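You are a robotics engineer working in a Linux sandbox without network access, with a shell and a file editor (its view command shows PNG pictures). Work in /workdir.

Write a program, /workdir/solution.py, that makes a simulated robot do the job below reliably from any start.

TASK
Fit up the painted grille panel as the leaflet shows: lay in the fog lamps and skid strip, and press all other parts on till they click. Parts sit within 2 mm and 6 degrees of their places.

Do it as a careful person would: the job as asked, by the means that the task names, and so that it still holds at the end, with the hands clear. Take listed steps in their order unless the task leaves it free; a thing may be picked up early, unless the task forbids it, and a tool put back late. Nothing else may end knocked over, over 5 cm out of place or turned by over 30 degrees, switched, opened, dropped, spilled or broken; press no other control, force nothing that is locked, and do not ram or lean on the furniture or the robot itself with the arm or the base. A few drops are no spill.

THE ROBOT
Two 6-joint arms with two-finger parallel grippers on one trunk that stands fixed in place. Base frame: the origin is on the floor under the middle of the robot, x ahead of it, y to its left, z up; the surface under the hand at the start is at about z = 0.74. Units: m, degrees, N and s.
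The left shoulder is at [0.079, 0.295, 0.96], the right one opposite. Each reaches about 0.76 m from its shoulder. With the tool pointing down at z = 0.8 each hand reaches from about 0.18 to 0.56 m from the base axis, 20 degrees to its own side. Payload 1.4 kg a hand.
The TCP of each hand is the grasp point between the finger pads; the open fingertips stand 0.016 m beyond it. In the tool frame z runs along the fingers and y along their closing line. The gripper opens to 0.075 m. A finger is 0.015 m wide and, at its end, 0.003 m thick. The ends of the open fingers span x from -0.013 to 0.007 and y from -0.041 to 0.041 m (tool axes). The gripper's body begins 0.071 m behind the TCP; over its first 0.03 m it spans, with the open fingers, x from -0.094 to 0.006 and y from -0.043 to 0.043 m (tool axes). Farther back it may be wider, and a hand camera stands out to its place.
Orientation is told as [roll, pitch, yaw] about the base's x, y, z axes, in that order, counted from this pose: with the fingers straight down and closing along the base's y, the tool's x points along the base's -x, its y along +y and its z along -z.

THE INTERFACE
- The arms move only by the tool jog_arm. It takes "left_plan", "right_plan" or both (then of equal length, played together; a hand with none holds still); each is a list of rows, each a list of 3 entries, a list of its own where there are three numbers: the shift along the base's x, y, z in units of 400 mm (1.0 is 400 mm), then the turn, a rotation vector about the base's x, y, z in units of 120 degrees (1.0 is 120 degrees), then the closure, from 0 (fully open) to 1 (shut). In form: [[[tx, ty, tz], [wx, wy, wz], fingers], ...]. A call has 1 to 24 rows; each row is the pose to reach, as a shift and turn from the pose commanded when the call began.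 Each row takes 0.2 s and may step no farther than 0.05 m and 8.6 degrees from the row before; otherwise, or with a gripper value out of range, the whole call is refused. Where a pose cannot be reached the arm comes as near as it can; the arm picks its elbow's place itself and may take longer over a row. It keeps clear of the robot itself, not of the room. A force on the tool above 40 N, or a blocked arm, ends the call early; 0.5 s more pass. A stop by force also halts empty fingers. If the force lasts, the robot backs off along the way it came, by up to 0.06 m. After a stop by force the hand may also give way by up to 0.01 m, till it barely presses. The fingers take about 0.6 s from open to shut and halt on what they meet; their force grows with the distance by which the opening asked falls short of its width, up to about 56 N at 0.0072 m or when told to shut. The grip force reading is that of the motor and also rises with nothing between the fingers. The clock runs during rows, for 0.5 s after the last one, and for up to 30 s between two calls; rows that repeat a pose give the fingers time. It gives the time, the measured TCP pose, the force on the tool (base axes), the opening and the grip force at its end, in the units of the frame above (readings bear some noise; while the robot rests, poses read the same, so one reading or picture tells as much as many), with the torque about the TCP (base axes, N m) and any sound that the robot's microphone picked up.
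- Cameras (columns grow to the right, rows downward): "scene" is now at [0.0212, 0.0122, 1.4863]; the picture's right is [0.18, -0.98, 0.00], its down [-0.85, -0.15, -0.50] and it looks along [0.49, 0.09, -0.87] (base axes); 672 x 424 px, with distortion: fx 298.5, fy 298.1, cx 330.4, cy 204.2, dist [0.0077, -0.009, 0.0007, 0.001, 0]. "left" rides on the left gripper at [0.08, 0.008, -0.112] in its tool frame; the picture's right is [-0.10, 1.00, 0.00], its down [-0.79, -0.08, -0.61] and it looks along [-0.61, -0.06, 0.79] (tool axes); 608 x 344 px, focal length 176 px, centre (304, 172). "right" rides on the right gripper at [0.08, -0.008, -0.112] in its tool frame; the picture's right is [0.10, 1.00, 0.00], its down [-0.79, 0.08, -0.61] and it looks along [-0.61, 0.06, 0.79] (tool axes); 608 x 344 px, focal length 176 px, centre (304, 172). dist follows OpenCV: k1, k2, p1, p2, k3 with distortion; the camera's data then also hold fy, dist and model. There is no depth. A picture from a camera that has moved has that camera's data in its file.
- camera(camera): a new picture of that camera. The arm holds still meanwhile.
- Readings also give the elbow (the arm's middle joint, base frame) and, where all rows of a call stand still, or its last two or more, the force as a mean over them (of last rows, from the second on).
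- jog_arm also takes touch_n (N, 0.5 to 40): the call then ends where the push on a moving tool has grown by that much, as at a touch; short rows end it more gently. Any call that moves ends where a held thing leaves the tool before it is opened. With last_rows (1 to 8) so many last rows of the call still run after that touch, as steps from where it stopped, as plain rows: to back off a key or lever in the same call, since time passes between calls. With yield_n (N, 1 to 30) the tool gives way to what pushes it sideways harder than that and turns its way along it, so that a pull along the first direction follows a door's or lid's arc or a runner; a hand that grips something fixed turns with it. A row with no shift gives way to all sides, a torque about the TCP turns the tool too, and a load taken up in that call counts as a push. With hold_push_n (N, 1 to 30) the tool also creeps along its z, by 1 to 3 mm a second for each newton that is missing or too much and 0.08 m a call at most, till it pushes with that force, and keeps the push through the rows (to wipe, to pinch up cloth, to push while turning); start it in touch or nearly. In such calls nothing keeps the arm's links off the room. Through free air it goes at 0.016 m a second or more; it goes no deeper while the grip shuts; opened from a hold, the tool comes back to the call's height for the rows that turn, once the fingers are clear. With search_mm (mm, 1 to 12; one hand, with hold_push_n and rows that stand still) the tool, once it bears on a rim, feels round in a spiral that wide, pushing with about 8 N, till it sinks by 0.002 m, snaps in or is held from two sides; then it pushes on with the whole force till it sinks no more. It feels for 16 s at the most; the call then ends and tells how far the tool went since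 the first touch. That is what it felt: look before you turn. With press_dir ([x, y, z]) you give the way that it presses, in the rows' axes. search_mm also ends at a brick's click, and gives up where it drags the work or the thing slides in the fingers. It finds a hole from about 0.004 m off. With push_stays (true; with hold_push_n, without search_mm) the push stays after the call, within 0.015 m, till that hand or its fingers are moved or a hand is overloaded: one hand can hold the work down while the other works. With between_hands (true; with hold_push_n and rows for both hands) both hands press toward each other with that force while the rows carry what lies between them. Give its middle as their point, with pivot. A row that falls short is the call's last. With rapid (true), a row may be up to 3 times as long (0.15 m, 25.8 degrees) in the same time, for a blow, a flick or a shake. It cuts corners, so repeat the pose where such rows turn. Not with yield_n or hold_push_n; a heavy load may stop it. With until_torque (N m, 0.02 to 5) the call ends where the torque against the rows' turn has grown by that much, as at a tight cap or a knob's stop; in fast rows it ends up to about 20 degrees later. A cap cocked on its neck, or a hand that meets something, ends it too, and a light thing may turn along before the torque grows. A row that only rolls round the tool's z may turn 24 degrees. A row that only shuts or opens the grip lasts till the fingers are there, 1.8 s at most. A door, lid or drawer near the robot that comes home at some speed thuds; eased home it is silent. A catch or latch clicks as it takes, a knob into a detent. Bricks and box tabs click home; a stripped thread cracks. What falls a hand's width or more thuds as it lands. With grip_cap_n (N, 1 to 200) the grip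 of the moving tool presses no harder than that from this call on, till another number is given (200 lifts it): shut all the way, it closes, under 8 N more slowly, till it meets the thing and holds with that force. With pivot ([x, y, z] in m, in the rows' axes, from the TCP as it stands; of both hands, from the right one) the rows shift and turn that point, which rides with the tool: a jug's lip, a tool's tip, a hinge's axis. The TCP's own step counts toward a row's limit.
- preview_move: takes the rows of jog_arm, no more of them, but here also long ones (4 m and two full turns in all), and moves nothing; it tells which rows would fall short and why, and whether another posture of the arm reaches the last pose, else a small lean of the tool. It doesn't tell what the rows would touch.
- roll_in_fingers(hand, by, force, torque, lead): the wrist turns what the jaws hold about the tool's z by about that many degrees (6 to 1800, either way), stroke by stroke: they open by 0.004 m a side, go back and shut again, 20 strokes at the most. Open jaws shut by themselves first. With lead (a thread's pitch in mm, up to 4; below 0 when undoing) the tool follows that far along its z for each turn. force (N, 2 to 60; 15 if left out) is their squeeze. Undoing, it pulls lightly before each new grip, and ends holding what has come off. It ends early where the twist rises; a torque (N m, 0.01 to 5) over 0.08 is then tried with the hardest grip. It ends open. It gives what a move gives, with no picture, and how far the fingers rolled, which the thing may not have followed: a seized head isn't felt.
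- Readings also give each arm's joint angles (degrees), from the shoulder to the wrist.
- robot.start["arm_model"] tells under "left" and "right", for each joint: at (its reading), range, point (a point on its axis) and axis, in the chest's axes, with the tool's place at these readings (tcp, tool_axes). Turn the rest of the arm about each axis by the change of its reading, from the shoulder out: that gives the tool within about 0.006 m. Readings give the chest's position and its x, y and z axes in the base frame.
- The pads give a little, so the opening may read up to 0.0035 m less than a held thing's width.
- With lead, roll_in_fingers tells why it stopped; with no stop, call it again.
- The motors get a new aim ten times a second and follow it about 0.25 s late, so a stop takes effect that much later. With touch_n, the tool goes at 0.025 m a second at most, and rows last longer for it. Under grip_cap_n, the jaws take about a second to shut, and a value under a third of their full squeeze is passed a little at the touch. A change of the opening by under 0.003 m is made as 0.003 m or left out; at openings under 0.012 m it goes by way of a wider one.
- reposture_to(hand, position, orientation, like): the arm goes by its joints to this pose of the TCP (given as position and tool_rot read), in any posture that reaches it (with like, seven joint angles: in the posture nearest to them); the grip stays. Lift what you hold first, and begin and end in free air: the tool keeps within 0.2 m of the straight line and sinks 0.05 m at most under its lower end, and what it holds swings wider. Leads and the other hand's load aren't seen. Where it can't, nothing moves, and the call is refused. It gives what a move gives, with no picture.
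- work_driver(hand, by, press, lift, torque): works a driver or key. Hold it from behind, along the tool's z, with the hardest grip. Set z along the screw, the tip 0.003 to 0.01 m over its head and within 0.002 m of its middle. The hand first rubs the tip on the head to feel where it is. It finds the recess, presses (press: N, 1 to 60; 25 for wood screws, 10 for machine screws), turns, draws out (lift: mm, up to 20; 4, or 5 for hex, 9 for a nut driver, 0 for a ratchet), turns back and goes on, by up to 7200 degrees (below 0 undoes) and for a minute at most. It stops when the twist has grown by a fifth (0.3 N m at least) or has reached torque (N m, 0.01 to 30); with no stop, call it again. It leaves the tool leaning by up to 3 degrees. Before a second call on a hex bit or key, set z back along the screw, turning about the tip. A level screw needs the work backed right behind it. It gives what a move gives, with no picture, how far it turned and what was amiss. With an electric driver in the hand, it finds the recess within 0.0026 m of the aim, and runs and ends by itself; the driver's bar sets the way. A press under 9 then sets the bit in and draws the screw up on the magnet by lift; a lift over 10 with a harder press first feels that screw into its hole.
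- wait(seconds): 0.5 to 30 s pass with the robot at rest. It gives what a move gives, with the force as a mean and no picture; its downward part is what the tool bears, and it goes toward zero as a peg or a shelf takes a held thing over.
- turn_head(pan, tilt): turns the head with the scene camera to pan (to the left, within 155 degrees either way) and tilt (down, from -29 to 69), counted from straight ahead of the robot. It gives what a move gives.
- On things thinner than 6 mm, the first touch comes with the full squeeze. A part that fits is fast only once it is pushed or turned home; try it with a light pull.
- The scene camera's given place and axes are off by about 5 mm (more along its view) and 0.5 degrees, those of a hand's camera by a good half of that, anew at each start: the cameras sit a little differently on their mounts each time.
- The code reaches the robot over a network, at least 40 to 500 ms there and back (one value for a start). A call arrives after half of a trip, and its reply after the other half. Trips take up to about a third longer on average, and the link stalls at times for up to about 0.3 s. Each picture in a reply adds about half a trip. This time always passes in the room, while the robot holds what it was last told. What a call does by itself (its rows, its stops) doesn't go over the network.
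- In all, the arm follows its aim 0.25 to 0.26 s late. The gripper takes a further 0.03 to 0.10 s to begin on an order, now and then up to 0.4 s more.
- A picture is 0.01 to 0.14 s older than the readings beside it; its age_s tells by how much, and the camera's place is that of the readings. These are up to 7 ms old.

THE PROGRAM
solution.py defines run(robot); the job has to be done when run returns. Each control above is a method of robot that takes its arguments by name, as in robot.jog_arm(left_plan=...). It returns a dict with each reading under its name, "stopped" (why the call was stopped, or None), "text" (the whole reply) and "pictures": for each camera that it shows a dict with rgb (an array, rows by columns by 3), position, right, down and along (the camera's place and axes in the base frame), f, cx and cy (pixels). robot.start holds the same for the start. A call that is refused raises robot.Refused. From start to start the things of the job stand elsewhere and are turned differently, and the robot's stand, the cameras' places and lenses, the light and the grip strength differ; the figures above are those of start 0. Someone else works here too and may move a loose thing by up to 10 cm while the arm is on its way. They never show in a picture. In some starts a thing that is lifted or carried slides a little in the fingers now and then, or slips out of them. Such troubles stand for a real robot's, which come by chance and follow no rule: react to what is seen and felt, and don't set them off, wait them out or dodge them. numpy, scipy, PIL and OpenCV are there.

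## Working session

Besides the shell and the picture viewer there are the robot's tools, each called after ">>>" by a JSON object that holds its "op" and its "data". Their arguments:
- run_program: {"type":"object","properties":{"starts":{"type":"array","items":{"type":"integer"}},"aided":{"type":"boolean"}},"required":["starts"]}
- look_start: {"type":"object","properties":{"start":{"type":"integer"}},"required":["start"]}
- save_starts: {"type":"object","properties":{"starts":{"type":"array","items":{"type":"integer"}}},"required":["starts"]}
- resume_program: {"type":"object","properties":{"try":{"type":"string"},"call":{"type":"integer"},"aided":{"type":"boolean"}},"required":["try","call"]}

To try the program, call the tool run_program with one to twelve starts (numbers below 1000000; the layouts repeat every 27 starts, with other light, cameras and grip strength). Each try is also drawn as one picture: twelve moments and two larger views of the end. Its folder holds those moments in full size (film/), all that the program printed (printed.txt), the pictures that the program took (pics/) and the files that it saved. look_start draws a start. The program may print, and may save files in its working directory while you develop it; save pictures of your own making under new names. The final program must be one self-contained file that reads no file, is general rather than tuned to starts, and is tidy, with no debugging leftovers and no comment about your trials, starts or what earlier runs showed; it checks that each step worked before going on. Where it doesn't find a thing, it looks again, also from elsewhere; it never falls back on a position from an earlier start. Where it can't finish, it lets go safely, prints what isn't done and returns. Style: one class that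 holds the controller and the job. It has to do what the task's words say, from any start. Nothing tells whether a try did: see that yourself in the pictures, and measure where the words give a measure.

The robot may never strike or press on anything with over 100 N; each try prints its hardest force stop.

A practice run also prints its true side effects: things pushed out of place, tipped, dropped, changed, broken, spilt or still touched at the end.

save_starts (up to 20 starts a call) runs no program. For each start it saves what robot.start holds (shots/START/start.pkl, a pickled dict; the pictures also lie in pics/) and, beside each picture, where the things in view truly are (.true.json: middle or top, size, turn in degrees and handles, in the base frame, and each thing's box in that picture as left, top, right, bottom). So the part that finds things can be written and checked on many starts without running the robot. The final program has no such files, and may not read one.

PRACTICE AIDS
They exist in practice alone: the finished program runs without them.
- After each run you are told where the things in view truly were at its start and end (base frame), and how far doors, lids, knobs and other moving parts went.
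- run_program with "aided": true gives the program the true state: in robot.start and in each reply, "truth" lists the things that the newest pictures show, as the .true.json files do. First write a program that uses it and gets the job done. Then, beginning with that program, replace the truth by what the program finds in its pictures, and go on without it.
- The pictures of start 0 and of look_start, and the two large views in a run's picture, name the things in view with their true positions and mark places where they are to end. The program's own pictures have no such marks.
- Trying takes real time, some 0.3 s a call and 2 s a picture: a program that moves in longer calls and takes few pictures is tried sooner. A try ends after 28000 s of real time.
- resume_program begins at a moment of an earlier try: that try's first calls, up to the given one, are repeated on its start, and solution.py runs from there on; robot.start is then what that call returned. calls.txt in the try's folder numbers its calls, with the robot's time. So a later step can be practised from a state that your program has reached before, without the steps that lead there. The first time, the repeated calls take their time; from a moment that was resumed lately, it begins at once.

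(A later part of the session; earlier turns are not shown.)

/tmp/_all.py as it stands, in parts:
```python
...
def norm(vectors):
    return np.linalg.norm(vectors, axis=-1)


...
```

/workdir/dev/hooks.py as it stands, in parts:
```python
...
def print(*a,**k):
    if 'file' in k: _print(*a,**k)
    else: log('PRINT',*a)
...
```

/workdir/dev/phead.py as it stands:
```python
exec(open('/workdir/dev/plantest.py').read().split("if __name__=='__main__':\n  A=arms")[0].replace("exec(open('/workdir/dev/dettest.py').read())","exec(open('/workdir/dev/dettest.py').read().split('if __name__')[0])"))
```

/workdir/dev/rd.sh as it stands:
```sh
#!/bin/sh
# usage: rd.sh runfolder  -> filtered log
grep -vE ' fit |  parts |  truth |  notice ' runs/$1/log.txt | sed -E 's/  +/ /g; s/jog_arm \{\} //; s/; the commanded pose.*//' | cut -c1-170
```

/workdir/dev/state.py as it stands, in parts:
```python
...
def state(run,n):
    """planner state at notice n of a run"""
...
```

```bash
cd /workdir && cat dev/hooks.py && cat dev/state.py && cat dev/rs.sh dev/ln.sh && ls runs | tail -15
```

```text
# ---- dev hooks ----
import pickle as _pk, time as _time, re as _re, traceback as _tb
np.set_printoptions(precision=1,suppress=True,linewidth=220)
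_LOG=open('log.txt','w'); _REC=[]; _S=SimpleNamespace(n=0,clock=0,pic=None,fits=[],truth={},calls=0,t0=_time.time())
U=np.array([MM,MM,MM,DEG,DEG,DEG]); KINDS={k.name:k for k in LEAFLET}
def log(*a): print('%4d %6.1f'%(_S.calls,_S.clock),*a,file=_LOG,flush=True)
def rpy(T): return Rotation.from_matrix((T@FINGERS_DOWN)[:3,:3]).as_euler('xyz',degrees=True).round().astype(int)
def _things(r):
    t=r.get('truth') or []
    return t['things'] if isinstance(t,dict) else t
class Tap:
    def __init__(s,r): s.r=r; s.start=r.start; _S.truth=_things(r.start)
    def __getattr__(s,name):
        f=getattr(s.r,name)
        if name=='Refused': return f
        def g(**kw):
            if _time.time()-_S.t0>CAP: raise TimeoutError('cap')
            r=f(**kw); _S.calls+=1; _S.clock=r.get('clock',_S.clock); _S.last=r
            if name=='camera':
                _S.n+=1; _S.truth=_things(r); d=r['pictures'][kw['camera']]
                cv2.imwrite('i%03d.jpg'%_S.n,np.asarray(d['rgb'])[...,::-1],[cv2.IMWRITE_JPEG_QUALITY,97,cv2.IMWRITE_JPEG_SAMPLING_FACTOR,cv2.IMWRITE_JPEG_SAMPLING_FACTOR_444])
                _REC.append(dict(what='pic',n=_S.n,cam=kw['camera'],data={k:v for k,v in d.items() if k!='rgb'},truth=_S.truth,call=_S.calls))
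            else:
                extra=[l for l in r['text'].split('\n') if l.strip() and 'joints allow' not in l and not _re.match(r'(left_|right_|chest|head|clock|truth|stops so far)',l)]
                opts={k:v for k,v in kw.items() if 'plan' not in k and k!='press_dir'}; h='left' if 'left_plan' in kw else 'right'
                if extra or r.get('stopped'): log('   ',name,opts,'F',r.get(h+'_wrist_force'),'w',r.get(h+'_gripper_width'),r.get('stopped') or '',' | '.join(extra)[:400])
            return r
        return g
_trace=trace
def _name(shape):
    return next((k.name for k in LEAFLET+[BLOCK] if k.shape is shape),'panel' if shape is PANEL else 'palm' if shape is PALM else 'f1' if shape is FINGERS[1] else 'f-1' if shape is FINGERS[-1] else '?')
def trace(picture,belief,place,bodies,others):
    f=_trace(picture,belief,place,bodies,others)
    _REC.append(dict(what='fit',n=_S.n,name=_name(bodies[0][0]),T0=place(belief.mean),T=place(f.mean),bodies=[(_name(s),p) for s,p in bodies],others=[(_name(s),p) for s,p in others],share=f.share,length=f.length,surprise=f.surprise))
    log('      #%d fit %s share %.2f len %d surprise %.1f'%(_S.n,_REC[-1]['name'],f.share,f.length,f.surprise))
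    return f
def dump(): _pk.dump(_REC,open('rec.pkl','wb'))
def truth_parts(T):
    return [SimpleNamespace(kind=KINDS[t['name']],tilt=KINDS[t['name']].tilts[0],fitted=False,pose=lying(KINDS[t['name']],*t['centre'][:2],t['yaw']*DEG,KINDS[t['name']].tilts[0])) for t in T if t['name'] in KINDS]
def true_part(j,kind,c):
    L=[t for t in _S.truth if t['name']==kind.name]
    return min(L,key=lambda t:norm(t['centre']-c)) if L else None
def true_of(j,part,pose):
    c=apply(pose,part.kind.shape.centre); t=true_part(j,part.kind,c)
    if t is None or norm(t['centre']-c)>.15: return ''
    return 'true-ref %s yaw %d tilt %d'%((t['centre']-c)*1e3,t['yaw'],t['tilt'])
SHORT={k.name:n for k,n in zip(LEAFLET,['s4','s3','s2','s1','fog','ring','run','sens','tow','cam','radar','strip','rivet'])}
def brief(parts): return ' '.join('%s%s(%.2f,%.2f)%s%.1f'%(SHORT[p.kind.name],'/%d'%round(p.tilt/DEG) if p.tilt!=p.kind.tilts[0] else '',*middle(p)[:2],'w' if p.whole else 'p',p.worth) for p in parts)
def ang(T): return 'L%.0f/%.0f'%(np.arccos(min(-T[2,2],1))/DEG,np.arcsin(T[2,1])/DEG)
def wrap(j,name,before=None,after=None):
    f=getattr(j,name)
    def g(*a,**k):
        if before: before(*a,**k)
        r=f(*a,**k)
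        if after: after(r,*a,**k)
        return r
    setattr(j,name,g)
_print=print
def print(*a,**k):
    if 'file' in k: _print(*a,**k)
    else: log('PRINT',*a)
def instrument(j):
    S=_S; S.plan=None
    def state(): return dict(panel=j.panel,parts=[(p.kind.name,p.pose,f,p.tilt) for f,L in ((True,j.fitted),(False,j.loose)) for p in L])
    def sv(r):
        cnt={SHORT[k.name]:len(of_kind(j.loose+j.fitted,k))-len(k.seats) for k in LEAFLET}
        log('SURVEY #%d'%S.n,{k:v for k,v in cnt.items() if v},'extra',len(j.sightings)-len(j.loose),'block',len(j.blocks)); log('  parts',brief(j.loose))
        log('  truth',' '.join('%s(%.3f,%.3f,%.3f)t%d'%(SHORT.get(t['name']),*t['centre'],t['tilt']) for t in S.truth))
    wrap(j,'survey',after=sv)
    def nt(v,pic,hiding=()):
        log('  notice #%d'%S.n,brief([p for p in j.loose if p.eye is v.eye]),'| extra',brief([m[0] for m in others_than(j.sightings,j.loose) if m[0].eye is v.eye]))
        _REC.append(dict(what='notice',n=S.n,pose=pic.pose,hiding=[(_name(s),p) for s,p in hiding],**state()))
    wrap(j,'notice',after=nt)
    def pl(p,*a,**k):
        S.plan=p; log('PLAN',SHORT[p.part.kind.name],p.arm.name,'cost %.0f'%p.cost,'at',p.part.pose[:2,3]*1e3,rpy(p.part.pose@p.approach),'->',rpy(p.end@p.grip),'w%.0f'%(p.width/MM),'seat' if p.seat is not None else 'STOP %s'%(p.end[:2,3]*1e3),'#%d'%S.n,true_of(j,p.part,p.part.pose))
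    wrap(j,'single_out',after=pl)
    wrap(j,'sight',after=lambda r,arm,p:arm.held or log('  sight #%d'%S.n,to_vector(shift(*-PAD)@inverse(j.tool(arm))@p.pose@S.plan.approach@shift(*PAD))/U,true_of(j,p,p.pose)))
    wrap(j,'pick',after=lambda r,p:log(' picked #%d gap %.1f'%(S.n,p.arm.gap/MM),'grip',to_vector(shift(*-PAD)@j.in_hand(p.arm)@p.grip@shift(*PAD))/U,true_of(j,p.part,p.arm.taken_from)))
    wrap(j,'check_grip',after=lambda r,arm,*a:log('  #%d at'%S.n,to_vector(inverse(S.plan.end)@j.part_pose(arm))/U,'Fz %.0f'%arm.force[2],true_of(j,arm.held,S.plan.end)))
    _steer=j.steer
    def stw(arm,w,sp):
        q0=arm.joints.copy(); c0=backward(inverse(SHOULDER[arm.name])@arm.command); r=_steer(arm,w,sp)
        _REC.append(dict(what='steer',arm=arm.name,call=S.calls,n=S.n,q0=q0,c0=c0,w=np.float32(w),c=backward(inverse(SHOULDER[arm.name])@arm.command),q=arm.joints.copy(),F=arm.force,held=bool(arm.held),by=[f.name for f in _tb.extract_stack()[-5:-1]])); return r
    j.steer=stw
    _jog=j.jog; S.F=[]
    def jg(arm,*a): _jog(arm,*a); S.F.append(round(float(norm(arm.force))))
    j.jog=jg
    wrap(j,'press',before=lambda arm:S.F.clear(),after=lambda r,arm:log('  press',SHORT[j.fitted[-1].kind.name],arm.name,ang(j.tool(arm)),S.F,'NOCLICK' if j.click_due() else 'ok'))
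    wrap(j,'insert',after=lambda r,p:(log(' inserted',SHORT[p.part.kind.name]),dump()))
    wrap(j,'touch_down',after=lambda r,arm,t:setattr(S,'tz',(lowest(j.tool(arm),fingertips(arm.gap))-TABLE_Z)/MM))
    wrap(j,'feel_table',after=lambda r,arm,t:log('  felt %.1f'%S.tz,r))
    wrap(j,'take_back',after=lambda r,p:log('TAKEBACK gap %.1f'%(p.arm.gap/MM)))
    wrap(j,'look_for',before=lambda k:log('LOOKROUND',k.name))
def run(robot):
    j=GrilleFitter(Tap(robot)); instrument(j)
    try: body(j)
    except TimeoutError: log('CAP')
    except Exception: log(_tb.format_exc()); _print(_tb.format_exc()[-500:])
    log('END fitted %d clicks %d fails %d real %.0f cpu %.0f'%(len(j.fitted),j.clicks,len(j.failures),_time.time()-_S.t0,_time.process_time())); dump()
exec(open('/workdir/dev/phead.py').read())
KN={k.name:k for k in LEAFLET}
def recpic(run,R,n):
    r=next(r for r in R if r['what']=='pic' and r['n']==n)
    return read_picture(dict(r['data'],rgb=cv2.imread(f'/workdir/runs/{run}/i{n:03d}.jpg')[...,::-1]))
def state(run,n):
    """planner state at notice n of a run"""
    R=pickle.load(open(f'/workdir/runs/{run}/rec.pkl','rb')); N=[r for r in R if r['what']=='notice']
    pic=recpic(run,R,N[0]['n']); pic.pose=N[0]['pose']; v=lay_out(pic,[(PANEL,N[0]['panel']),(PLATFORM,shift())]); bulky=set_aside_bulky(v)
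    r=[r for r in N if r['n']<=n][-1]; parts=[SimpleNamespace(kind=KN[k],pose=p,fitted=f,tilt=t) for k,p,f,t in r['parts']]
    s=SimpleNamespace(R=R,panel=r['panel'],parts=parts,blocks=find_block(v),ground=np.float32((TABLE_Z+.25)*bulky),table=~grown(~v.table,.02),arms=arms())
    s.room=lambda q=None:make_room([(PANEL,s.panel)]+s.blocks+bodies_of(without(parts,[q])),s.ground,s.table,[])
    s.near=lambda x,y:min([p for p in parts if not p.fitted],key=lambda p:norm(p.pose[:2,3]-[x,y]))
    return s
def rpy(T): return Rotation.from_matrix((T@FINGERS_DOWN)[:3,:3]).as_euler('xyz',degrees=True).round().astype(int)
def tell(pl): print('cost %.0f'%pl.cost,pl.arm.name,rpy(pl.part.pose@pl.approach),'->',rpy(pl.end@pl.grip),'w%.0f'%(pl.width/MM),'seat' if pl.seat is not None else pl.end[:2,3])
#!/bin/sh
# usage: rs.sh runfolder -> only troubles, with the plan they belong to
/workdir/dev/rd.sh $1 | sed -E 's/Trouble: //; s/stopped in row [0-9]+ \((left|right) hand\): //; s/the (left|right) arm was held up //; s/\(the readings.*//' | awk '/PLAN/{p=$0; sub(/^ *[0-9]+ [0-9.]+ PLAN /,"",p); sub(/ true-ref.*/,"",p)} /picked|inserted| press |LOOKROUND|SURVEY| sight /{s=$3" "$4} /PLAN/{s="plan"} /#[0-9]+ at /{s="at "$3} /PRINT/{sub(/PRINT /,""); print $0" <"s"> "p; p=""} /LOOKROUND|END|Error|pop|thud/{print}' | cut -c1-210
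#!/bin/sh
# usage: ln.sh run from to (call numbers)
/workdir/dev/rd.sh $1 | awk -v a=$2 -v b=$3 '$1>=a && $1<=b' | sed -E 's/^ *([0-9]+) [0-9.]+ /\1 /; s/\[ /[/g; s/ \]/]/g; s/true-ref/T/'
025_start178
025_start179
026_start178
027_start191
027_start194
027_start195
027_start198
027_start199
027_start200
027_start201
027_start205
027_start210
027_start211
027_start212
027_start215
```

```bash
cd /workdir && dev/rs.sh 027_start201 | tail -12 | cut -c1-220; dev/rs.sh 027_start200 | tail -14 | cut -c1-220
```

```text
 571 1339.4 LOOKROUND running lamp
 602 1445.2 no running lamp is in sight. <LOOKROUND running> 
 608 1458.7 LOOKROUND running lamp
 640 1580.1 no running lamp is in sight. <LOOKROUND running> 
 646 1593.1 LOOKROUND running lamp
 676 1705.5 no running lamp is in sight. <LOOKROUND running> 
 682 1721.0 LOOKROUND running lamp
 713 1842.7 no running lamp is in sight. <LOOKROUND running> 
 719 1858.6 LOOKROUND running lamp
 748 1966.6 no running lamp is in sight. <LOOKROUND running> 
 750 1971.7 Not done: running lamp, parking sensor, parking sensor, towing eye cover, front camera, radar cover, skid strip, push rivet, push rivet, push rivet, pus <LOOKROUND running> 
 753 1981.4 END fitted 9 clicks 7 fails 10 real 1479 cpu 227
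 927 2627.8 LOOKROUND front camera
 960 2759.0 no front camera is in sight. <LOOKROUND front> tow left cost 4 at [438. -97.5] [ 0 -20 -53] -> [ 0 -20 44] w31 seat #232
 966 2774.5 LOOKROUND front camera
 978 2822.3 LOOKROUND front camera
1010 2937.2 no front camera is in sight. <LOOKROUND front> 
1019 2963.8 LOOKROUND front camera
1052 3086.8 no front camera is in sight. <LOOKROUND front> 
1064 3119.6 the front camera isn't where it was seen. <sight #281> cam left cost 288 at [715.4 93.4] [-21 -35 21] -> [-21 -35 -55] w27 STOP [374.3 273.1] #280
1076 3158.5 LOOKROUND front camera
1108 3271.0 no front camera is in sight. <LOOKROUND front> 
1117 3298.2 LOOKROUND front camera
1148 3409.5 no front camera is in sight. <LOOKROUND front> 
1150 3414.4 Not done: front camera, radar cover, skid strip, push rivet, push rivet, push rivet, push rivet <LOOKROUND front> 
1152 3419.7 END fitted 13 clicks 11 fails 30 real 2253 cpu 383
```

```bash
cd /workdir && dev/ln.sh 027_start201 470 600 | cut -c1-260 | head -50; grep -n "truth" runs/027_start201/log.txt | tail -1 | cut -c1-700; cat dev/pics.py; cat dev/phead.py
```

```text
471 sight #112 [9.7 1. 20.2 -0.2 0.2 -0.5] T [-4.8 1.4 -0.5] yaw -162 tilt 0
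473 felt 0.3 True
474 sight #113 [-4.5 0.3 -9.2 0.2 -0. 0.1] T [-3.8 1.2 -0.5] yaw -162 tilt 0
481 picked #114 gap 15.0 grip [-2.5 0.1 -0.5 0. 0.1 -0.2] T [-4.5 1.5 0.1] yaw -162 tilt 0
484 #115 at [0.5 0.7 23.7 0. -0.4 -0.2] Fz 0 T [-3.7 1.7 24.5] yaw -85 tilt 0
486 #116 at [-1. -0.2 12.4 -0.1 -0.1 -0.] Fz 0 T [-2.7 0.7 13.5] yaw -85 tilt 0
490 #117 at [0.8 0.1 0.5 0.2 -0.1 0.2] Fz 4 T [-3.7 2.7 1.5] yaw -84 tilt 0
492 #118 at [0.8 -0. 0.7 0.2 -0.3 0.3] Fz 2 T [-2.7 2.7 1.5] yaw -84 tilt 0
492 inserted run
502 F [0.3, -0.1, 19.2] w 0.0 heard: snap
503 press run left L0/-0 [11, 19, 0] ok
508 SURVEY #120 {'run': -1, 'sens': -1, 'cam': -1, 'radar': -1, 'rivet': -3} extra 0 block 1
508 LOOKROUND running lamp
542 PRINT Trouble: no running lamp is in sight.
548 SURVEY #131 {'run': -1, 'sens': -1, 'cam': -1, 'radar': -1, 'rivet': -3} extra 0 block 1
548 LOOKROUND running lamp
571 LOOKROUND running lamp
671: 719 1858.6   truth fog(0.403,0.272,0.776)t0 fog(0.436,-0.098,0.776)t0 strip(0.369,-0.372,0.746)t0 s4(0.491,0.094,0.779)t0 s3(0.464,0.091,0.779)t0 s2(0.436,0.089,0.779)t0 s1(0.408,0.086,0.779)t0 ring(0.403,0.273,0.783)t0 ring(0.436,-0.098,0.783)t0 run(0.469,0.281,0.776)t0 run(0.314,0.364,0.748)t90 sens(0.447,-0.452,0.750)t0 sens(0.551,-0.231,0.750)t77 radar(0.472,-0.292,0.748)t0 cam(0.394,-0.283,0.751)t90 tow(0.369,-0.163,0.748)t0
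import sys,cv2,numpy as np,os
# usage: pics.py run:n[,n] ...
ims=[]; C=int(os.environ.get('C',2)); Z=float(os.environ.get('Z',1))
for a in sys.argv[1:]:
    r,ns=a.split(':')
    for n in map(int,ns.split(',')):
        im=cv2.imread('/workdir/runs/%s/i%03d.jpg'%(r,n))
        if os.environ.get('B'): x0,y0,x1,y1=map(int,os.environ['B'].split(',')); im=im[y0:y1,x0:x1]
        im=cv2.resize(im,None,fx=Z,fy=Z,interpolation=cv2.INTER_CUBIC if Z>1 else cv2.INTER_AREA); cv2.putText(im,'%s #%d'%(r[9:],n),(3,14),0,.5,(0,255,255),1,cv2.LINE_AA); ims.append(im)
h,w=max(i.shape[0] for i in ims),max(i.shape[1] for i in ims)
ims=[cv2.copyMakeBorder(i,0,h-i.shape[0],0,w-i.shape[1],0) for i in ims]; ims+=[0*ims[0]]*(-len(ims)%C)
os.system('rm -f /workdir/v/a.png'); cv2.imwrite('/workdir/v/a.png',np.vstack([np.hstack(ims[i:i+C]) for i in range(0,len(ims),C)]))
exec(open('/workdir/dev/plantest.py').read().split("if __name__=='__main__':\n  A=arms")[0].replace("exec(open('/workdir/dev/dettest.py').read())","exec(open('/workdir/dev/dettest.py').read().split('if __name__')[0])"))
```

```bash
cd /workdir && cat > dev/topple.py <<'E'
import pickle,glob,sys,numpy as np,collections
usual={'front camera':(90,73,74,0),'push rivet':(75,0)}
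for f in sorted(glob.glob('/workdir/runs/%s*/rec.pkl'%sys.argv[1])):
    try: R=pickle.load(open(f,'rb'))
    except Exception: continue
    seen={}; last={}
    for r in R:
        if r['what']!='pic': continue
        for t in r['truth']:
            if t['centre'][2]<.7585 and 'tilt' in t and min(abs(t['tilt']-u) for u in usual.get(t['name'],(0,)))>25:
                k=(t['name'],round(t['tilt']/10))
                if k not in seen: seen[k]=[r['n'],r['call'],t['centre'],t['tilt'],0]
                seen[k][-1]+=1
    if seen: print(f.split('/')[-2],[(k[0],)+tuple(v) for k,v in seen.items()])
E
timeout 500 python3 dev/topple.py 0 | cut -c1-330
```

```text
014_start1 [('parking sensor', 122, 514, [0.276, -0.295, 0.75], 77, 82)]
014_start9 [('radar cover', 191, 741, [0.783, -0.217, 0.751], 60, 9), ('radar cover', 197, 765, [0.789, -0.218, 0.753], 45, 1), ('radar cover', 202, 791, [0.393, 0.204, 0.752], 90, 9)]
020_start57 [('parking sensor', 17, 56, [0.766, -0.01, 0.75], 77, 185)]
020_start63 [('radar cover', 17, 58, [0.758, -0.235, 0.751], 60, 148)]
020_start70 [('running lamp', 136, 492, [0.3, -0.085, 0.748], 67, 73)]
020_start76 [('long chrome slat', 51, 224, [0.444, -0.031, 0.746], 90, 18)]
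022_start103 [('parking sensor', 30, 94, [0.594, -0.42, 0.75], 77, 13)]
022_start111 [('parking sensor', 39, 193, [0.709, -0.016, 0.75], 77, 50), ('running lamp', 51, 238, [0.641, 0.296, 0.748], 67, 17)]
022_start117 [('parking sensor', 39, 134, [0.54, -0.324, 0.75], 77, 14)]
022_start138 [('running lamp', 37, 140, [0.641, 0.294, 0.748], 67, 25)]
022_start144 [('front camera', 46, 162, [0.483, -0.484, 0.753], 151, 13), ('parking sensor', 58, 212, [0.487, -0.266, 0.75], 77, 1)]
022_start90 [('parking sensor', 46, 151, [0.527, -0.337, 0.75], 77, 13), ('front camera', 50, 164, [0.487, -0.492, 0.753], 167, 9)]
022_start92 [('parking sensor', 36, 147, [0.532, -0.084, 0.75], 77, 21)]
023_start174 [('long chrome slat', 47, 205, [0.262, 0.074, 0.746], 90, 23)]
027_start201 [('parking sensor', 49, 212, [0.551, -0.231, 0.75], 77, 145), ('running lamp', 110, 464, [0.314, 0.364, 0.748], 90, 84)]
```

```bash
cd /workdir && cat > dev/moves.py <<'E'
import pickle,sys,numpy as np
R=pickle.load(open('/workdir/runs/%s/rec.pkl'%sys.argv[1],'rb')); known=[]
for r in R:
    if r['what']!='pic': continue
    for t in r['truth']:
        if any(w in t['name'] for w in sys.argv[2:]) and t['centre'][2]<.76:
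            m=[k for k in known if k[0]==t['name'] and np.linalg.norm(np.subtract(k[1],t['centre']))<.004 and abs(k[2]-t['tilt'])<15]
            if m: m[0][4]=(r['n'],r['call'])
            else: known.append([t['name'],t['centre'],t['tilt'],(r['n'],r['call']),None,t['yaw']])
for k in known: print(k)
E
python3 dev/moves.py 027_start201 sensor running; dev/ln.sh 027_start201 185 215 | cut -c1-200;  dev/ln.sh 027_start201 440 470 | cut -c1-200; for r in 020_start70 ; do python3 dev/moves.py $r running; done; python3 dev/moves.py 014_start1 sensor;  python3 dev/moves.py 020_start57 sensor; python3 dev/moves.py 020_start63 radar
```

```text
['running lamp', [0.633, 0.479, 0.749], 0, (1, 5), (114, 480), -162.0]
['running lamp', [0.267, 0.32, 0.749], 0, (1, 5), (109, 453), 120.0]
['parking sensor', [0.447, -0.452, 0.75], 0, (1, 5), (193, 753), 43.0]
['parking sensor', [0.551, -0.221, 0.75], 0, (1, 5), (48, 206), -57.0]
['parking sensor', [0.551, -0.231, 0.75], 77, (49, 212), (193, 753), -37.0]
['running lamp', [0.314, 0.364, 0.748], 90, (110, 464), (193, 753), 116.0]
187 PLAN s3 right cost 229 at [183. 18.] [24 -20 82] -> [24 -20 -28] w12 STOP [573.4 -220.2] #45 T [-3. 2. 0.] yaw -89 tilt 0
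193 sight #46 [8.1 -5. 23.3 0. -0.3 -0.1] T [-3.9 2.2 0.] yaw -89 tilt 0
195 felt -0.3 True
196 sight #47 [1.4 2.7 2.3 0.1 -0.2 -0.3] T [-4. 2.4 0.] yaw -89 tilt 0
203 picked #47 gap 11.3 grip [2.3 -0. 1.1 -11.2 0.5 4.6] T [-5.2 2.3 0.7] yaw -89 tilt 0
206 #48 at [-1.2 -0.1 19.9 -0.2 0.2 -0.1] Fz 0 T [-2.4 2.2 22.] yaw 161 tilt 11
212 PLAN s3 right cost 9 at [577.5 -216.] [0 -24 -18] -> [0 -24 95] w12 seat #49 T [-2.5 2. 0.] yaw 162 tilt 0
215 sight #50 [7.8 -0. 17.5 -0.3 -0.1 -0.3] T [-2.3 2.1 0.] yaw 162 tilt 0
443 #107 at [1.3 -0.8 -2.6 -0.2 -1.4 -0.2] Fz 1 T [-3.3 2.1 1.2] yaw -88 tilt 1
445 #108 at [1.3 -0.7 -2.2 -0.1 -1.3 -0.2] Fz -1 T [-3.3 2.1 2.2] yaw -88 tilt 1
445 inserted ring
457 F [1.0, -0.2, 18.3] w 0.0469 heard: snap
458 press ring right L0/-0 [11, 18, 2] ok
467 PLAN run left cost 9 at [634.5 477.] [0 -32 18] -> [0 -32 95] w16 seat #111 T [-1.5 2. -0.5] yaw -162 tilt 0
['running lamp', [0.649, 0.431, 0.749], 0, (1, 6), (133, 470), -93.0]
['running lamp', [0.465, 0.321, 0.749], 0, (1, 6), (126, 438), 111.0]
['running lamp', [0.251, -0.12, 0.749], 0, (135, 488), None, 118.0]
['running lamp', [0.3, -0.085, 0.748], 67, (136, 492), (208, 751), 111.0]
['parking sensor', [0.368, -0.372, 0.75], 0, (1, 6), (129, 536), 28.0]
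['parking sensor', [0.281, -0.292, 0.75], 0, (1, 6), (94, 333), 147.0]
['parking sensor', [0.276, -0.295, 0.75], 77, (122, 514), (163, 739), 150.0]
['parking sensor', [0.364, -0.372, 0.75], 77, (157, 718), (193, 842), 26.0]
['parking sensor', [0.272, -0.299, 0.75], 77, (191, 834), (193, 842), 129.0]
['parking sensor', [0.697, 0.001, 0.75], 0, (1, 6), (16, 46), -162.0]
['parking sensor', [0.687, -0.207, 0.75], 0, (1, 6), (126, 527), -154.0]
['parking sensor', [0.766, -0.01, 0.75], 77, (17, 56), (201, 779), -152.0]
['parking sensor', [0.688, -0.206, 0.754], 0, (127, 534), None, -154.0]
['radar cover', [0.76, -0.224, 0.748], 0, (1, 5), (16, 45), -7.0]
['radar cover', [0.758, -0.235, 0.751], 60, (17, 58), (164, 630), -8.0]
```

```bash
cd /workdir && grep -A2 SURVEY runs/027_start201/log.txt | head -3 | cut -c1-700; grep "notice" runs/027_start201/log.txt | head -12 | cut -c1-260; Z=1.4 C=1 python3 dev/pics.py 027_start201:1,120
```

```text
   5   14.5 SURVEY #1 {'s4': -1, 's3': -1} extra 1 block 1
   5   14.5   parts run(0.64,0.48)w1.2 fog(0.58,0.31)w1.3 ring(0.57,0.54)w1.4 sens(0.56,-0.23)w1.2 rivet(0.57,-0.03)p1.0 radar(0.47,-0.29)w1.3 rivet(0.48,-0.17)p0.9 sens(0.45,-0.45)w1.2 cam(0.40,-0.28)w1.2 ring(0.39,0.40)w1.4 tow(0.37,-0.16)p0.8 rivet(0.30,-0.12)w1.1 s1(0.29,0.15)p0.7 run(0.27,0.32)w0.9 s2(0.24,-0.07)w1.2 strip(0.37,-0.38)w1.2 fog(0.21,0.45)p1.0 rivet(0.21,-0.26)p0.9
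   5   14.5   truth fog(0.574,0.310,0.758)t0 fog(0.209,0.452,0.758)t0 strip(0.369,-0.372,0.746)t0 s4(0.194,0.277,0.747)t0 s3(0.180,0.020,0.747)t0 s2(0.238,-0.065,0.747)t0 s1(0.291,0.147,0.747)t0 ring(0.385,0.408,0.749)t0 ring(0.572,0.545,0.749)t0 run(0.633,0.479,0.749)t0 run(0.267,0.320,0.749)t0 sens(0.447,-0.452,0.750)t0 sens(0.551,-0.221,0.750)t0 radar(0.472,-0.292,0.748)t0 cam(0.394,-0.283,0.751)t90 tow(0.369,-0.163,0.748)t0
   5   14.5   notice #1 run(0.64,0.48)w1.2 fog(0.58,0.31)w1.3 ring(0.57,0.54)w1.4 sens(0.56,-0.23)w1.2 rivet(0.57,-0.03)p1.0 radar(0.47,-0.29)w1.3 rivet(0.48,-0.17)p0.9 sens(0.45,-0.45)w1.2 cam(0.40,-0.28)w1.2 ring(0.39,0.40)w1.4 tow(0.37,-0.16)p0.8 rivet(0.30
  38  106.9   notice #14 rivet(0.57,-0.03)w1.2 | extra 
  40  111.9   notice #15 rivet(0.57,-0.03)w1.3 sens(0.55,-0.22)w1.4 radar(0.48,-0.29)w1.1 rivet(0.48,-0.17)p0.9 cam(0.40,-0.28)w1.1 s1(0.20,0.24)p0.7 | extra 
  45  136.5   notice #16 rivet(0.48,-0.17)p1.0 tow(0.38,-0.17)p1.0 | extra 
  65  182.8   notice #20 run(0.64,0.48)w1.2 fog(0.58,0.31)w1.3 ring(0.57,0.54)w1.4 sens(0.45,-0.45)w1.2 rivet(0.42,-0.20)w1.2 ring(0.39,0.40)w1.4 rivet(0.30,-0.12)w1.1 run(0.27,0.32)w1.0 s2(0.24,-0.07)w1.2 strip(0.37,-0.38)w1.2 | extra 
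  68  198.4   notice #21 cam(0.40,-0.28)w1.1 rivet(0.30,-0.12)w1.3 s2(0.24,-0.07)w1.2 rivet(0.21,-0.26)w1.0 s1(0.30,-0.36)p0.8 s4(0.20,0.28)p0.7 s3(0.18,0.02)p0.7 | extra s1(0.29,0.15)p0.7
  71  208.7   notice #22 radar(0.48,-0.30)w1.2 sens(0.45,-0.46)w1.4 strip(0.37,-0.38)w1.3 | extra 
  75  224.8   notice #23 run(0.27,0.32)w1.0 s4(0.20,0.27)p0.8 s3(0.18,0.02)p0.7 | extra 
  77  230.8   notice #24 rivet(0.30,-0.12)w1.3 s1(0.29,0.15)p0.7 | extra 
 101  286.1   notice #28 rivet(0.30,-0.12)w1.3 rivet(0.21,-0.26)w0.9 | extra 
 126  343.8   notice #32 s1(0.30,0.40)w1.0 run(0.27,0.32)w1.0 fog(0.21,0.45)w1.2 s4(0.20,0.28)w0.9 | extra 
 149  395.1   notice #36 run(0.63,0.48)w1.1 s4(0.44,0.46)w1.1 | extra 
```

View /workdir/v/a.png

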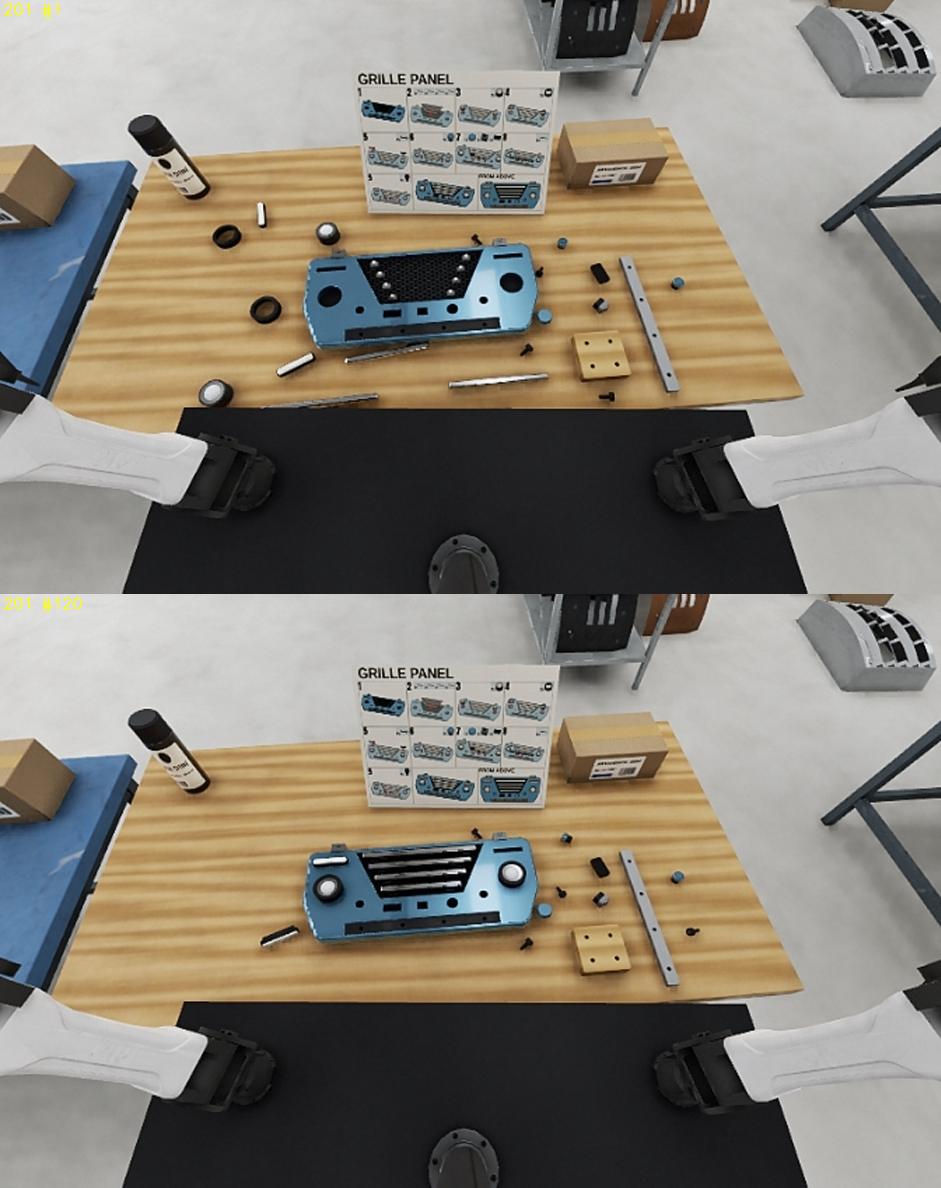

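```bash
cd /workdir && cat > /tmp/t.py <<'E'
exec(open('/workdir/dev/state.py').read())
R=pickle.load(open('/workdir/runs/027_start201/rec.pkl','rb'))
for r in R:
    if r['what']=='notice' and r['n']<50:
        print(r['n'],[(p[:2,3]*1e3).round().tolist() for k,p,f,t in r['parts'] if 'sensor' in k],len(r['parts']))
E
OMP_NUM_THREADS=1 python3 /tmp/t.py;  grep "notice\|PLAN" runs/027_start201/log.txt | sed -n 1,30p | cut -c1-200
```

```text
1 [[555.0, -225.0], [452.0, -454.0]] 18
14 [[555.0, -225.0], [452.0, -454.0]] 18
15 [[554.0, -222.0], [452.0, -454.0]] 19
16 [[554.0, -222.0], [452.0, -454.0]] 18
20 [[452.0, -454.0]] 16
21 [[452.0, -454.0]] 18
22 [[452.0, -456.0]] 19
23 [[452.0, -456.0]] 19
24 [[452.0, -456.0]] 19
28 [] 18
32 [] 18
36 [] 18
45 [] 18
49 [[555.0, -230.0]] 19
   5   14.5   notice #1 run(0.64,0.48)w1.2 fog(0.58,0.31)w1.3 ring(0.57,0.54)w1.4 sens(0.56,-0.23)w1.2 rivet(0.57,-0.03)p1.0 radar(0.47,-0.29)w1.3 rivet(0.48,-0.17)p0.9 sens(0.45,-0.45)w1.2 cam(0.40,-
  38  106.9   notice #14 rivet(0.57,-0.03)w1.2 | extra 
  40  111.9   notice #15 rivet(0.57,-0.03)w1.3 sens(0.55,-0.22)w1.4 radar(0.48,-0.29)w1.1 rivet(0.48,-0.17)p0.9 cam(0.40,-0.28)w1.1 s1(0.20,0.24)p0.7 | extra 
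  45  136.5   notice #16 rivet(0.48,-0.17)p1.0 tow(0.38,-0.17)p1.0 | extra 
  45  136.5 PLAN rivet right cost 100 at [ 495.7 -172.6] [  0  12 -98] -> [  0  12 -58] w30 STOP [ 432.1 -200.5] #16 
  65  182.8   notice #20 run(0.64,0.48)w1.2 fog(0.58,0.31)w1.3 ring(0.57,0.54)w1.4 sens(0.45,-0.45)w1.2 rivet(0.42,-0.20)w1.2 ring(0.39,0.40)w1.4 rivet(0.30,-0.12)w1.1 run(0.27,0.32)w1.0 s2(0.24,-0.07
  68  198.4   notice #21 cam(0.40,-0.28)w1.1 rivet(0.30,-0.12)w1.3 s2(0.24,-0.07)w1.2 rivet(0.21,-0.26)w1.0 s1(0.30,-0.36)p0.8 s4(0.20,0.28)p0.7 s3(0.18,0.02)p0.7 | extra s1(0.29,0.15)p0.7
  71  208.7   notice #22 radar(0.48,-0.30)w1.2 sens(0.45,-0.46)w1.4 strip(0.37,-0.38)w1.3 | extra 
  75  224.8   notice #23 run(0.27,0.32)w1.0 s4(0.20,0.27)p0.8 s3(0.18,0.02)p0.7 | extra 
  77  230.8   notice #24 rivet(0.30,-0.12)w1.3 s1(0.29,0.15)p0.7 | extra 
  77  230.8 PLAN s1 left cost 44 at [294.  145.5] [  0 -20 -78] -> [  0 -20 101] w12 STOP [300.5 401. ] #24 true-ref [-3.   1.5  0. ] yaw -78 tilt 0
 101  286.1   notice #28 rivet(0.30,-0.12)w1.3 rivet(0.21,-0.26)w0.9 | extra 
 101  286.1 PLAN rivet right cost 141 at [ 213.1 -250.5] [ 1 11 84] -> [  1  11 -71] w17 STOP [ 335.2 -470. ] #28 
 126  343.8   notice #32 s1(0.30,0.40)w1.0 run(0.27,0.32)w1.0 fog(0.21,0.45)w1.2 s4(0.20,0.28)w0.9 | extra 
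 126  343.8 PLAN s4 left cost 152 at [196.5 276. ] [ -6  18 -85] -> [ -6  18 143] w11 STOP [445.5 454.5] #32 true-ref [-2.5  1.   0. ] yaw -83 tilt 0
 149  395.1   notice #36 run(0.63,0.48)w1.1 s4(0.44,0.46)w1.1 | extra 
 149  395.1 PLAN s4 left cost 1 at [441.  457.5] [  0   0 -35] -> [  0   0 -85] w12 seat #36 true-ref [-1.   0.5  0. ] yaw 146 tilt 0
 187  471.1   notice #45 rivet(0.30,-0.12)w1.4 s2(0.24,-0.06)w1.3 s3(0.18,0.02)p0.9 | extra 
 187  471.1 PLAN s3 right cost 229 at [183.  18.] [ 24 -20  82] -> [ 24 -20 -28] w12 STOP [ 573.4 -220.2] #45 true-ref [-3.  2.  0.] yaw -89 tilt 0
 212  532.0   notice #49 s3(0.58,-0.22)w1.1 sens(0.56,-0.23)w0.3 radar(0.48,-0.29)w1.2 rivet(0.42,-0.20)w1.4 cam(0.40,-0.29)w1.1 | extra 
 212  532.0 PLAN s3 right cost 9 at [ 577.5 -216. ] [  0 -24 -18] -> [  0 -24  95] w12 seat #49 true-ref [-2.5  2.   0. ] yaw 162 tilt 0
 252  614.2   notice #58 rivet(0.42,-0.20)w1.2 cam(0.40,-0.29)w1.1 rivet(0.30,-0.12)w1.3 s2(0.24,-0.07)w1.1 | extra 
 252  614.2 PLAN s2 left cost 6 at [241.5 -67.5] [  0  12 -85] -> [  0  12 -85] w12 seat #58 true-ref [-3.5  2.5  0. ] yaw -84 tilt 0
 288  680.5   notice #67 s1(0.30,0.40)w1.1 | extra 
 288  680.5 PLAN s1 left cost 0 at [298.5 399. ] [  0   0 101] -> [  0   0 -85] w12 seat #67 true-ref [-3.5  4.   0. ] yaw 101 tilt 0
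 326  753.0   notice #76 fog(0.58,0.31)w1.3 ring(0.39,0.41)w1.3 | extra 
 326  753.0 PLAN fog left cost 0 at [577.5 307.5] [   0    4 -108] -> [  0   4 -40] w48 seat #76 true-ref [-3.5  2.5  0. ] yaw 47 tilt 0
 353  805.9   notice #84 fog(0.21,0.45)w0.9 | extra 
 353  805.9 PLAN fog left cost 8 at [213.  451.5] [ 0 28 -9] -> [   0   28 -160] w48 seat #84 true-ref [-4.   0.5  0. ] yaw 142 tilt 0
 384  868.6   notice #92 ring(0.39,0.41)w1.3 | extra 
```

```bash
cd /workdir && cp -r src src_027 && cat dev/dettest.py dev/detall.py dev/ed.py; ls shots | wc -l; sed -n 1,40p dev/plantest.py
```

```text
exec(open('/workdir/dev/lib.py').read())
SHORT={k.name:n for k,n in zip(LEAFLET,['s4','s3','s2','s1','fog','ring','run','sens','tow','cam','radar','strip','rivet'])}
def show(p,parts,bodies=(),z=2,tall=None):
    im=cv2.resize(p.rgb,None,fx=z,fy=z,interpolation=cv2.INTER_CUBIC).clip(0,255).astype(np.uint8); Ti=inverse(p.pose)
    px=lambda P:(project(p,apply(Ti,P))+.5)*z-.5
    if tall is not None:
        for c in cv2.findContours(np.uint8(tall),cv2.RETR_EXTERNAL,cv2.CHAIN_APPROX_SIMPLE)[0]: cv2.polylines(im,[np.int32(px(MAP_POINTS[c[:,0,1],c[:,0,0]]))],True,(255,0,0),1)
    for s,T in bodies: cv2.polylines(im,[cv2.convexHull(np.int32(px(apply(T,s.corners))))],True,(0,0,255),1)
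    for q in parts:
        for s in q.kind.shape.solids[:3]: cv2.polylines(im,[cv2.convexHull(np.int32(px(apply(q.pose,s))*16))],True,(0,255,0),1,cv2.LINE_AA,4)
        c=px(apply(q.pose,q.kind.shape.centre)); cv2.putText(im,'%s %.2f'%(SHORT[q.kind.name],q.quality),(int(c[0])+8,int(c[1])-12),0,.42,(160,0,160),1,cv2.LINE_AA)
    return im
def compare(parts,T):
    out=[]; used=set()
    for t in T:
        k=KINDS.get(t['name'])
        if not k: continue
        d=[norm(apply(q.pose,q.kind.shape.centre)[:2]-t['centre'][:2]) for q in parts]+[9]
        i=int(np.argmin(d))
        if d[i]>.03: out.append('miss '+SHORT[k.name]+('' if 'box' in t else '*')); continue
        q=parts[i]; used.add(i); dy=(q.yaw/DEG-t['yaw']+(180 if k.tilts[0] else 90))%(360 if k.tilts[0] else 180)-(180 if k.tilts[0] else 90)
        if q.kind is not k: out.append('WRONG %s as %s q%.2f w%.2f'%(SHORT[k.name],SHORT[q.kind.name],q.quality,q.whole))
        elif k.length and abs(dy)>(12 if k.length<.1 else 2): out.append('yaw %s %d'%(SHORT[k.name],dy))
        elif q.quality<.5: out.append('low %s %.2f'%(SHORT[k.name],q.quality))
    return out+['extra %s %.2f'%(SHORT[q.kind.name],q.quality) for i,q in enumerate(parts) if i not in used]
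SHORT['label']='label'
def armbodies(r):
    out=[]
    for h in ('left','right'):
        T=toolread(r,h); out+=[(FINGERS[s],T@shift(y=s*.0375)) for s in (1,-1)]
        e=np.array(r[h+'_elbow']); w=apply(T,[-.044,0,-.24]); cube=np.array([(x,y,z) for x in(-1,1) for y in(-1,1) for z in(-1,1)])
        out+=[(make_shape([],[(prism(oblong(225,150,5),-290,-30),BLACK),(prism(oblong(90,130,-15),-50,25),BLACK)]),T),(make_shape([],[(np.vstack([e*1e3+60*cube,w*1e3+55*cube]),BLACK),(np.vstack([e*1e3+60*cube,SHOULDER[h][:3,3]*1e3+55*cube]),BLACK)]),shift())]
    return out
def shot(st):
    r=start(st); p=read_picture(r['pictures']['scene']); P=find_panel(p)
    if P is None: return None
    A=armbodies(r); v=lay_out(p,[(PANEL,P)]+A,1.4); b=find_block(v); parts,tall=find_things(v)
    def vis(c):
        c=apply(inverse(p.pose),np.array(c)); return np.isinf(cast(moved(inverse(p.pose),A),unit(c))[0]).all() and in_frame(p,project(p,c)).all()
    T=[t for t in truth(st) if vis(apply(truth_parts([t])[0].pose,1.1*KINDS[t['name']].shape.corners))]
    listed=[t['name'] for t in truth(st)]
    res=compare([q for q in parts if vis(apply(q.pose,q.kind.shape.corners*.7))],T)
    return p,parts,b,tall,res
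def resurvey(R,e):
    p=R.pic(e['n']); fitted=[(KINDS[n].shape,T) for n,T,f,_ in e['parts'] if f]
    if e['what']=='survey':
        P=find_panel(p); p.pose=e['panel']@inverse(P)@p.pose; v=lay_out(p,[(PANEL,e['panel']),(PLATFORM,shift())]+fitted,1.4)
    else:
        p.pose=e['pose']; v=lay_out(p,[(PANEL,e['panel']),(PLATFORM,shift()),(PALM,e['tool'])]+[(FINGERS[s],e['tool']@shift(y=s*e['gap']/2)) for s in FINGERS]+fitted,.3)
    return p,v
def events(R,what): return [e for e in R.R if e['what']==what]
__name__='x'; exec(open('/workdir/dev/notice.py').read())
ALL=[k for k in LEAFLET for _ in k.seats]; ims=[]
for r in sys.argv[1:]:
    R=Rec(r); n=min(n for n,p in R.pics.items() if p['cam']=='scene'); p=R.pic(n); t=time.time()
    P,E=find_panel(p); p.pose=p.pose@E; view=lay_out(p,[(PANEL,P),(PLATFORM,shift())]); bulky=set_aside_bulky(view)
    found=find_things(view,[k for k in LEAFLET]); parts=identify(found,ALL); out=[]
    for x in R.pics[n]['truth']:
        if x['name'] in KINDS:
            q=min(parts,key=lambda q:norm(middle(q)[:2]-x['centre'][:2]))
            if norm(middle(q)[:2]-x['centre'][:2])>.03: out.append('miss %s%s'%(SHORT[x['name']],x['centre'][:2]))
            elif q.kind.name!=x['name']: out.append('%s as %s'%(SHORT[x['name']],brief([q])))
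    print(r,len(parts),len(found),'block',len(find_block(view)),{SHORT[k.name]:len(of_kind(parts,k))-len(k.seats) for k in LEAFLET if len(of_kind(parts,k))!=len(k.seats)},*out,'|',brief([q for q in parts if q.worth<.3]),flush=True)
    ims.append(label(topim(p,view,found,bulky,(280,580,280,680)),r))
save('a',grid(ims,3))
def edit(p,*pairs):
    p='/workdir/'+p; s=open(p).read()
    for a,b in pairs:
        assert s.count(a)==1,(a,s.count(a))
        s=s.replace(a,b)
    open(p,'w').write(s)
def swap(p,first,after,new):
    p='/workdir/'+p; s=open(p).read(); a=s.index(first); b=s.index(after,a+1) if after else len(s)
    open(p,'w').write(s[:a]+new+s[b:])
27
exec(open('/workdir/dev/dettest.py').read())
LAY=pickle.load(open('/workdir/dev/layouts.pkl','rb'))
def arms():
    r=start(0)
    A=[SimpleNamespace(name=n,belief=new_belief(STATE_SIGMA),play=0.,parked=False,mount=inverse(toolread(r,n))@read_picture(r['pictures'][n]).pose) for n in SHOULDER]
    for a in A: a.belief.mean[GIVE]=GIVE_MEAN
    return A
def world(st): return LAY[st][0],truth_parts(LAY[st][1])
TAB=(MAP_POINTS[...,0]>.24)&(abs(MAP_POINTS[...,1])<.5)
def room_for(P,parts,q): return make_room([(PANEL,P)]+[(x.kind.shape,x.pose) for x in parts if x is not q],np.zeros(MAP_SIZE,np.float32),TAB,[])
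def ang(T): return 'lean%.0f/sl%.0f'%(np.arccos(min(-T[2,2],1))/DEG,np.arcsin(T[2,1])/DEG)
if __name__=='__main__':
  A=arms(); TH=float(os.environ.get('TH',70))
  for st in map(int,sys.argv[1:]):
    P,parts=world(st)
    for kind in LEAFLET:
        for k,q in enumerate(sorted([x for x in parts if x.kind is kind],key=lambda x:-x.pose[1,3])):
            t=time.time(); seat=P@kind.seats[k]; pl=plan_carry(A,room_for(P,parts,q),q,seat)
            T=q.pose@pl.approach
            if pl.cost>TH or pl.width>.07: print(st,SHORT[kind.name],q.pose[:2,3],'cost %.0f'%pl.cost,pl.arm.name[0],'w%.0f'%(pl.width*1e3),ang(T),'el%.0f'%(joints_for(pl.arm,T)[2]/DEG),'->',ang(pl.end@pl.grip),'seat' if pl.seat is not None else pl.end[:2,3],'%.1fs'%(time.time()-t),flush=True)
            q.pose=seat
```

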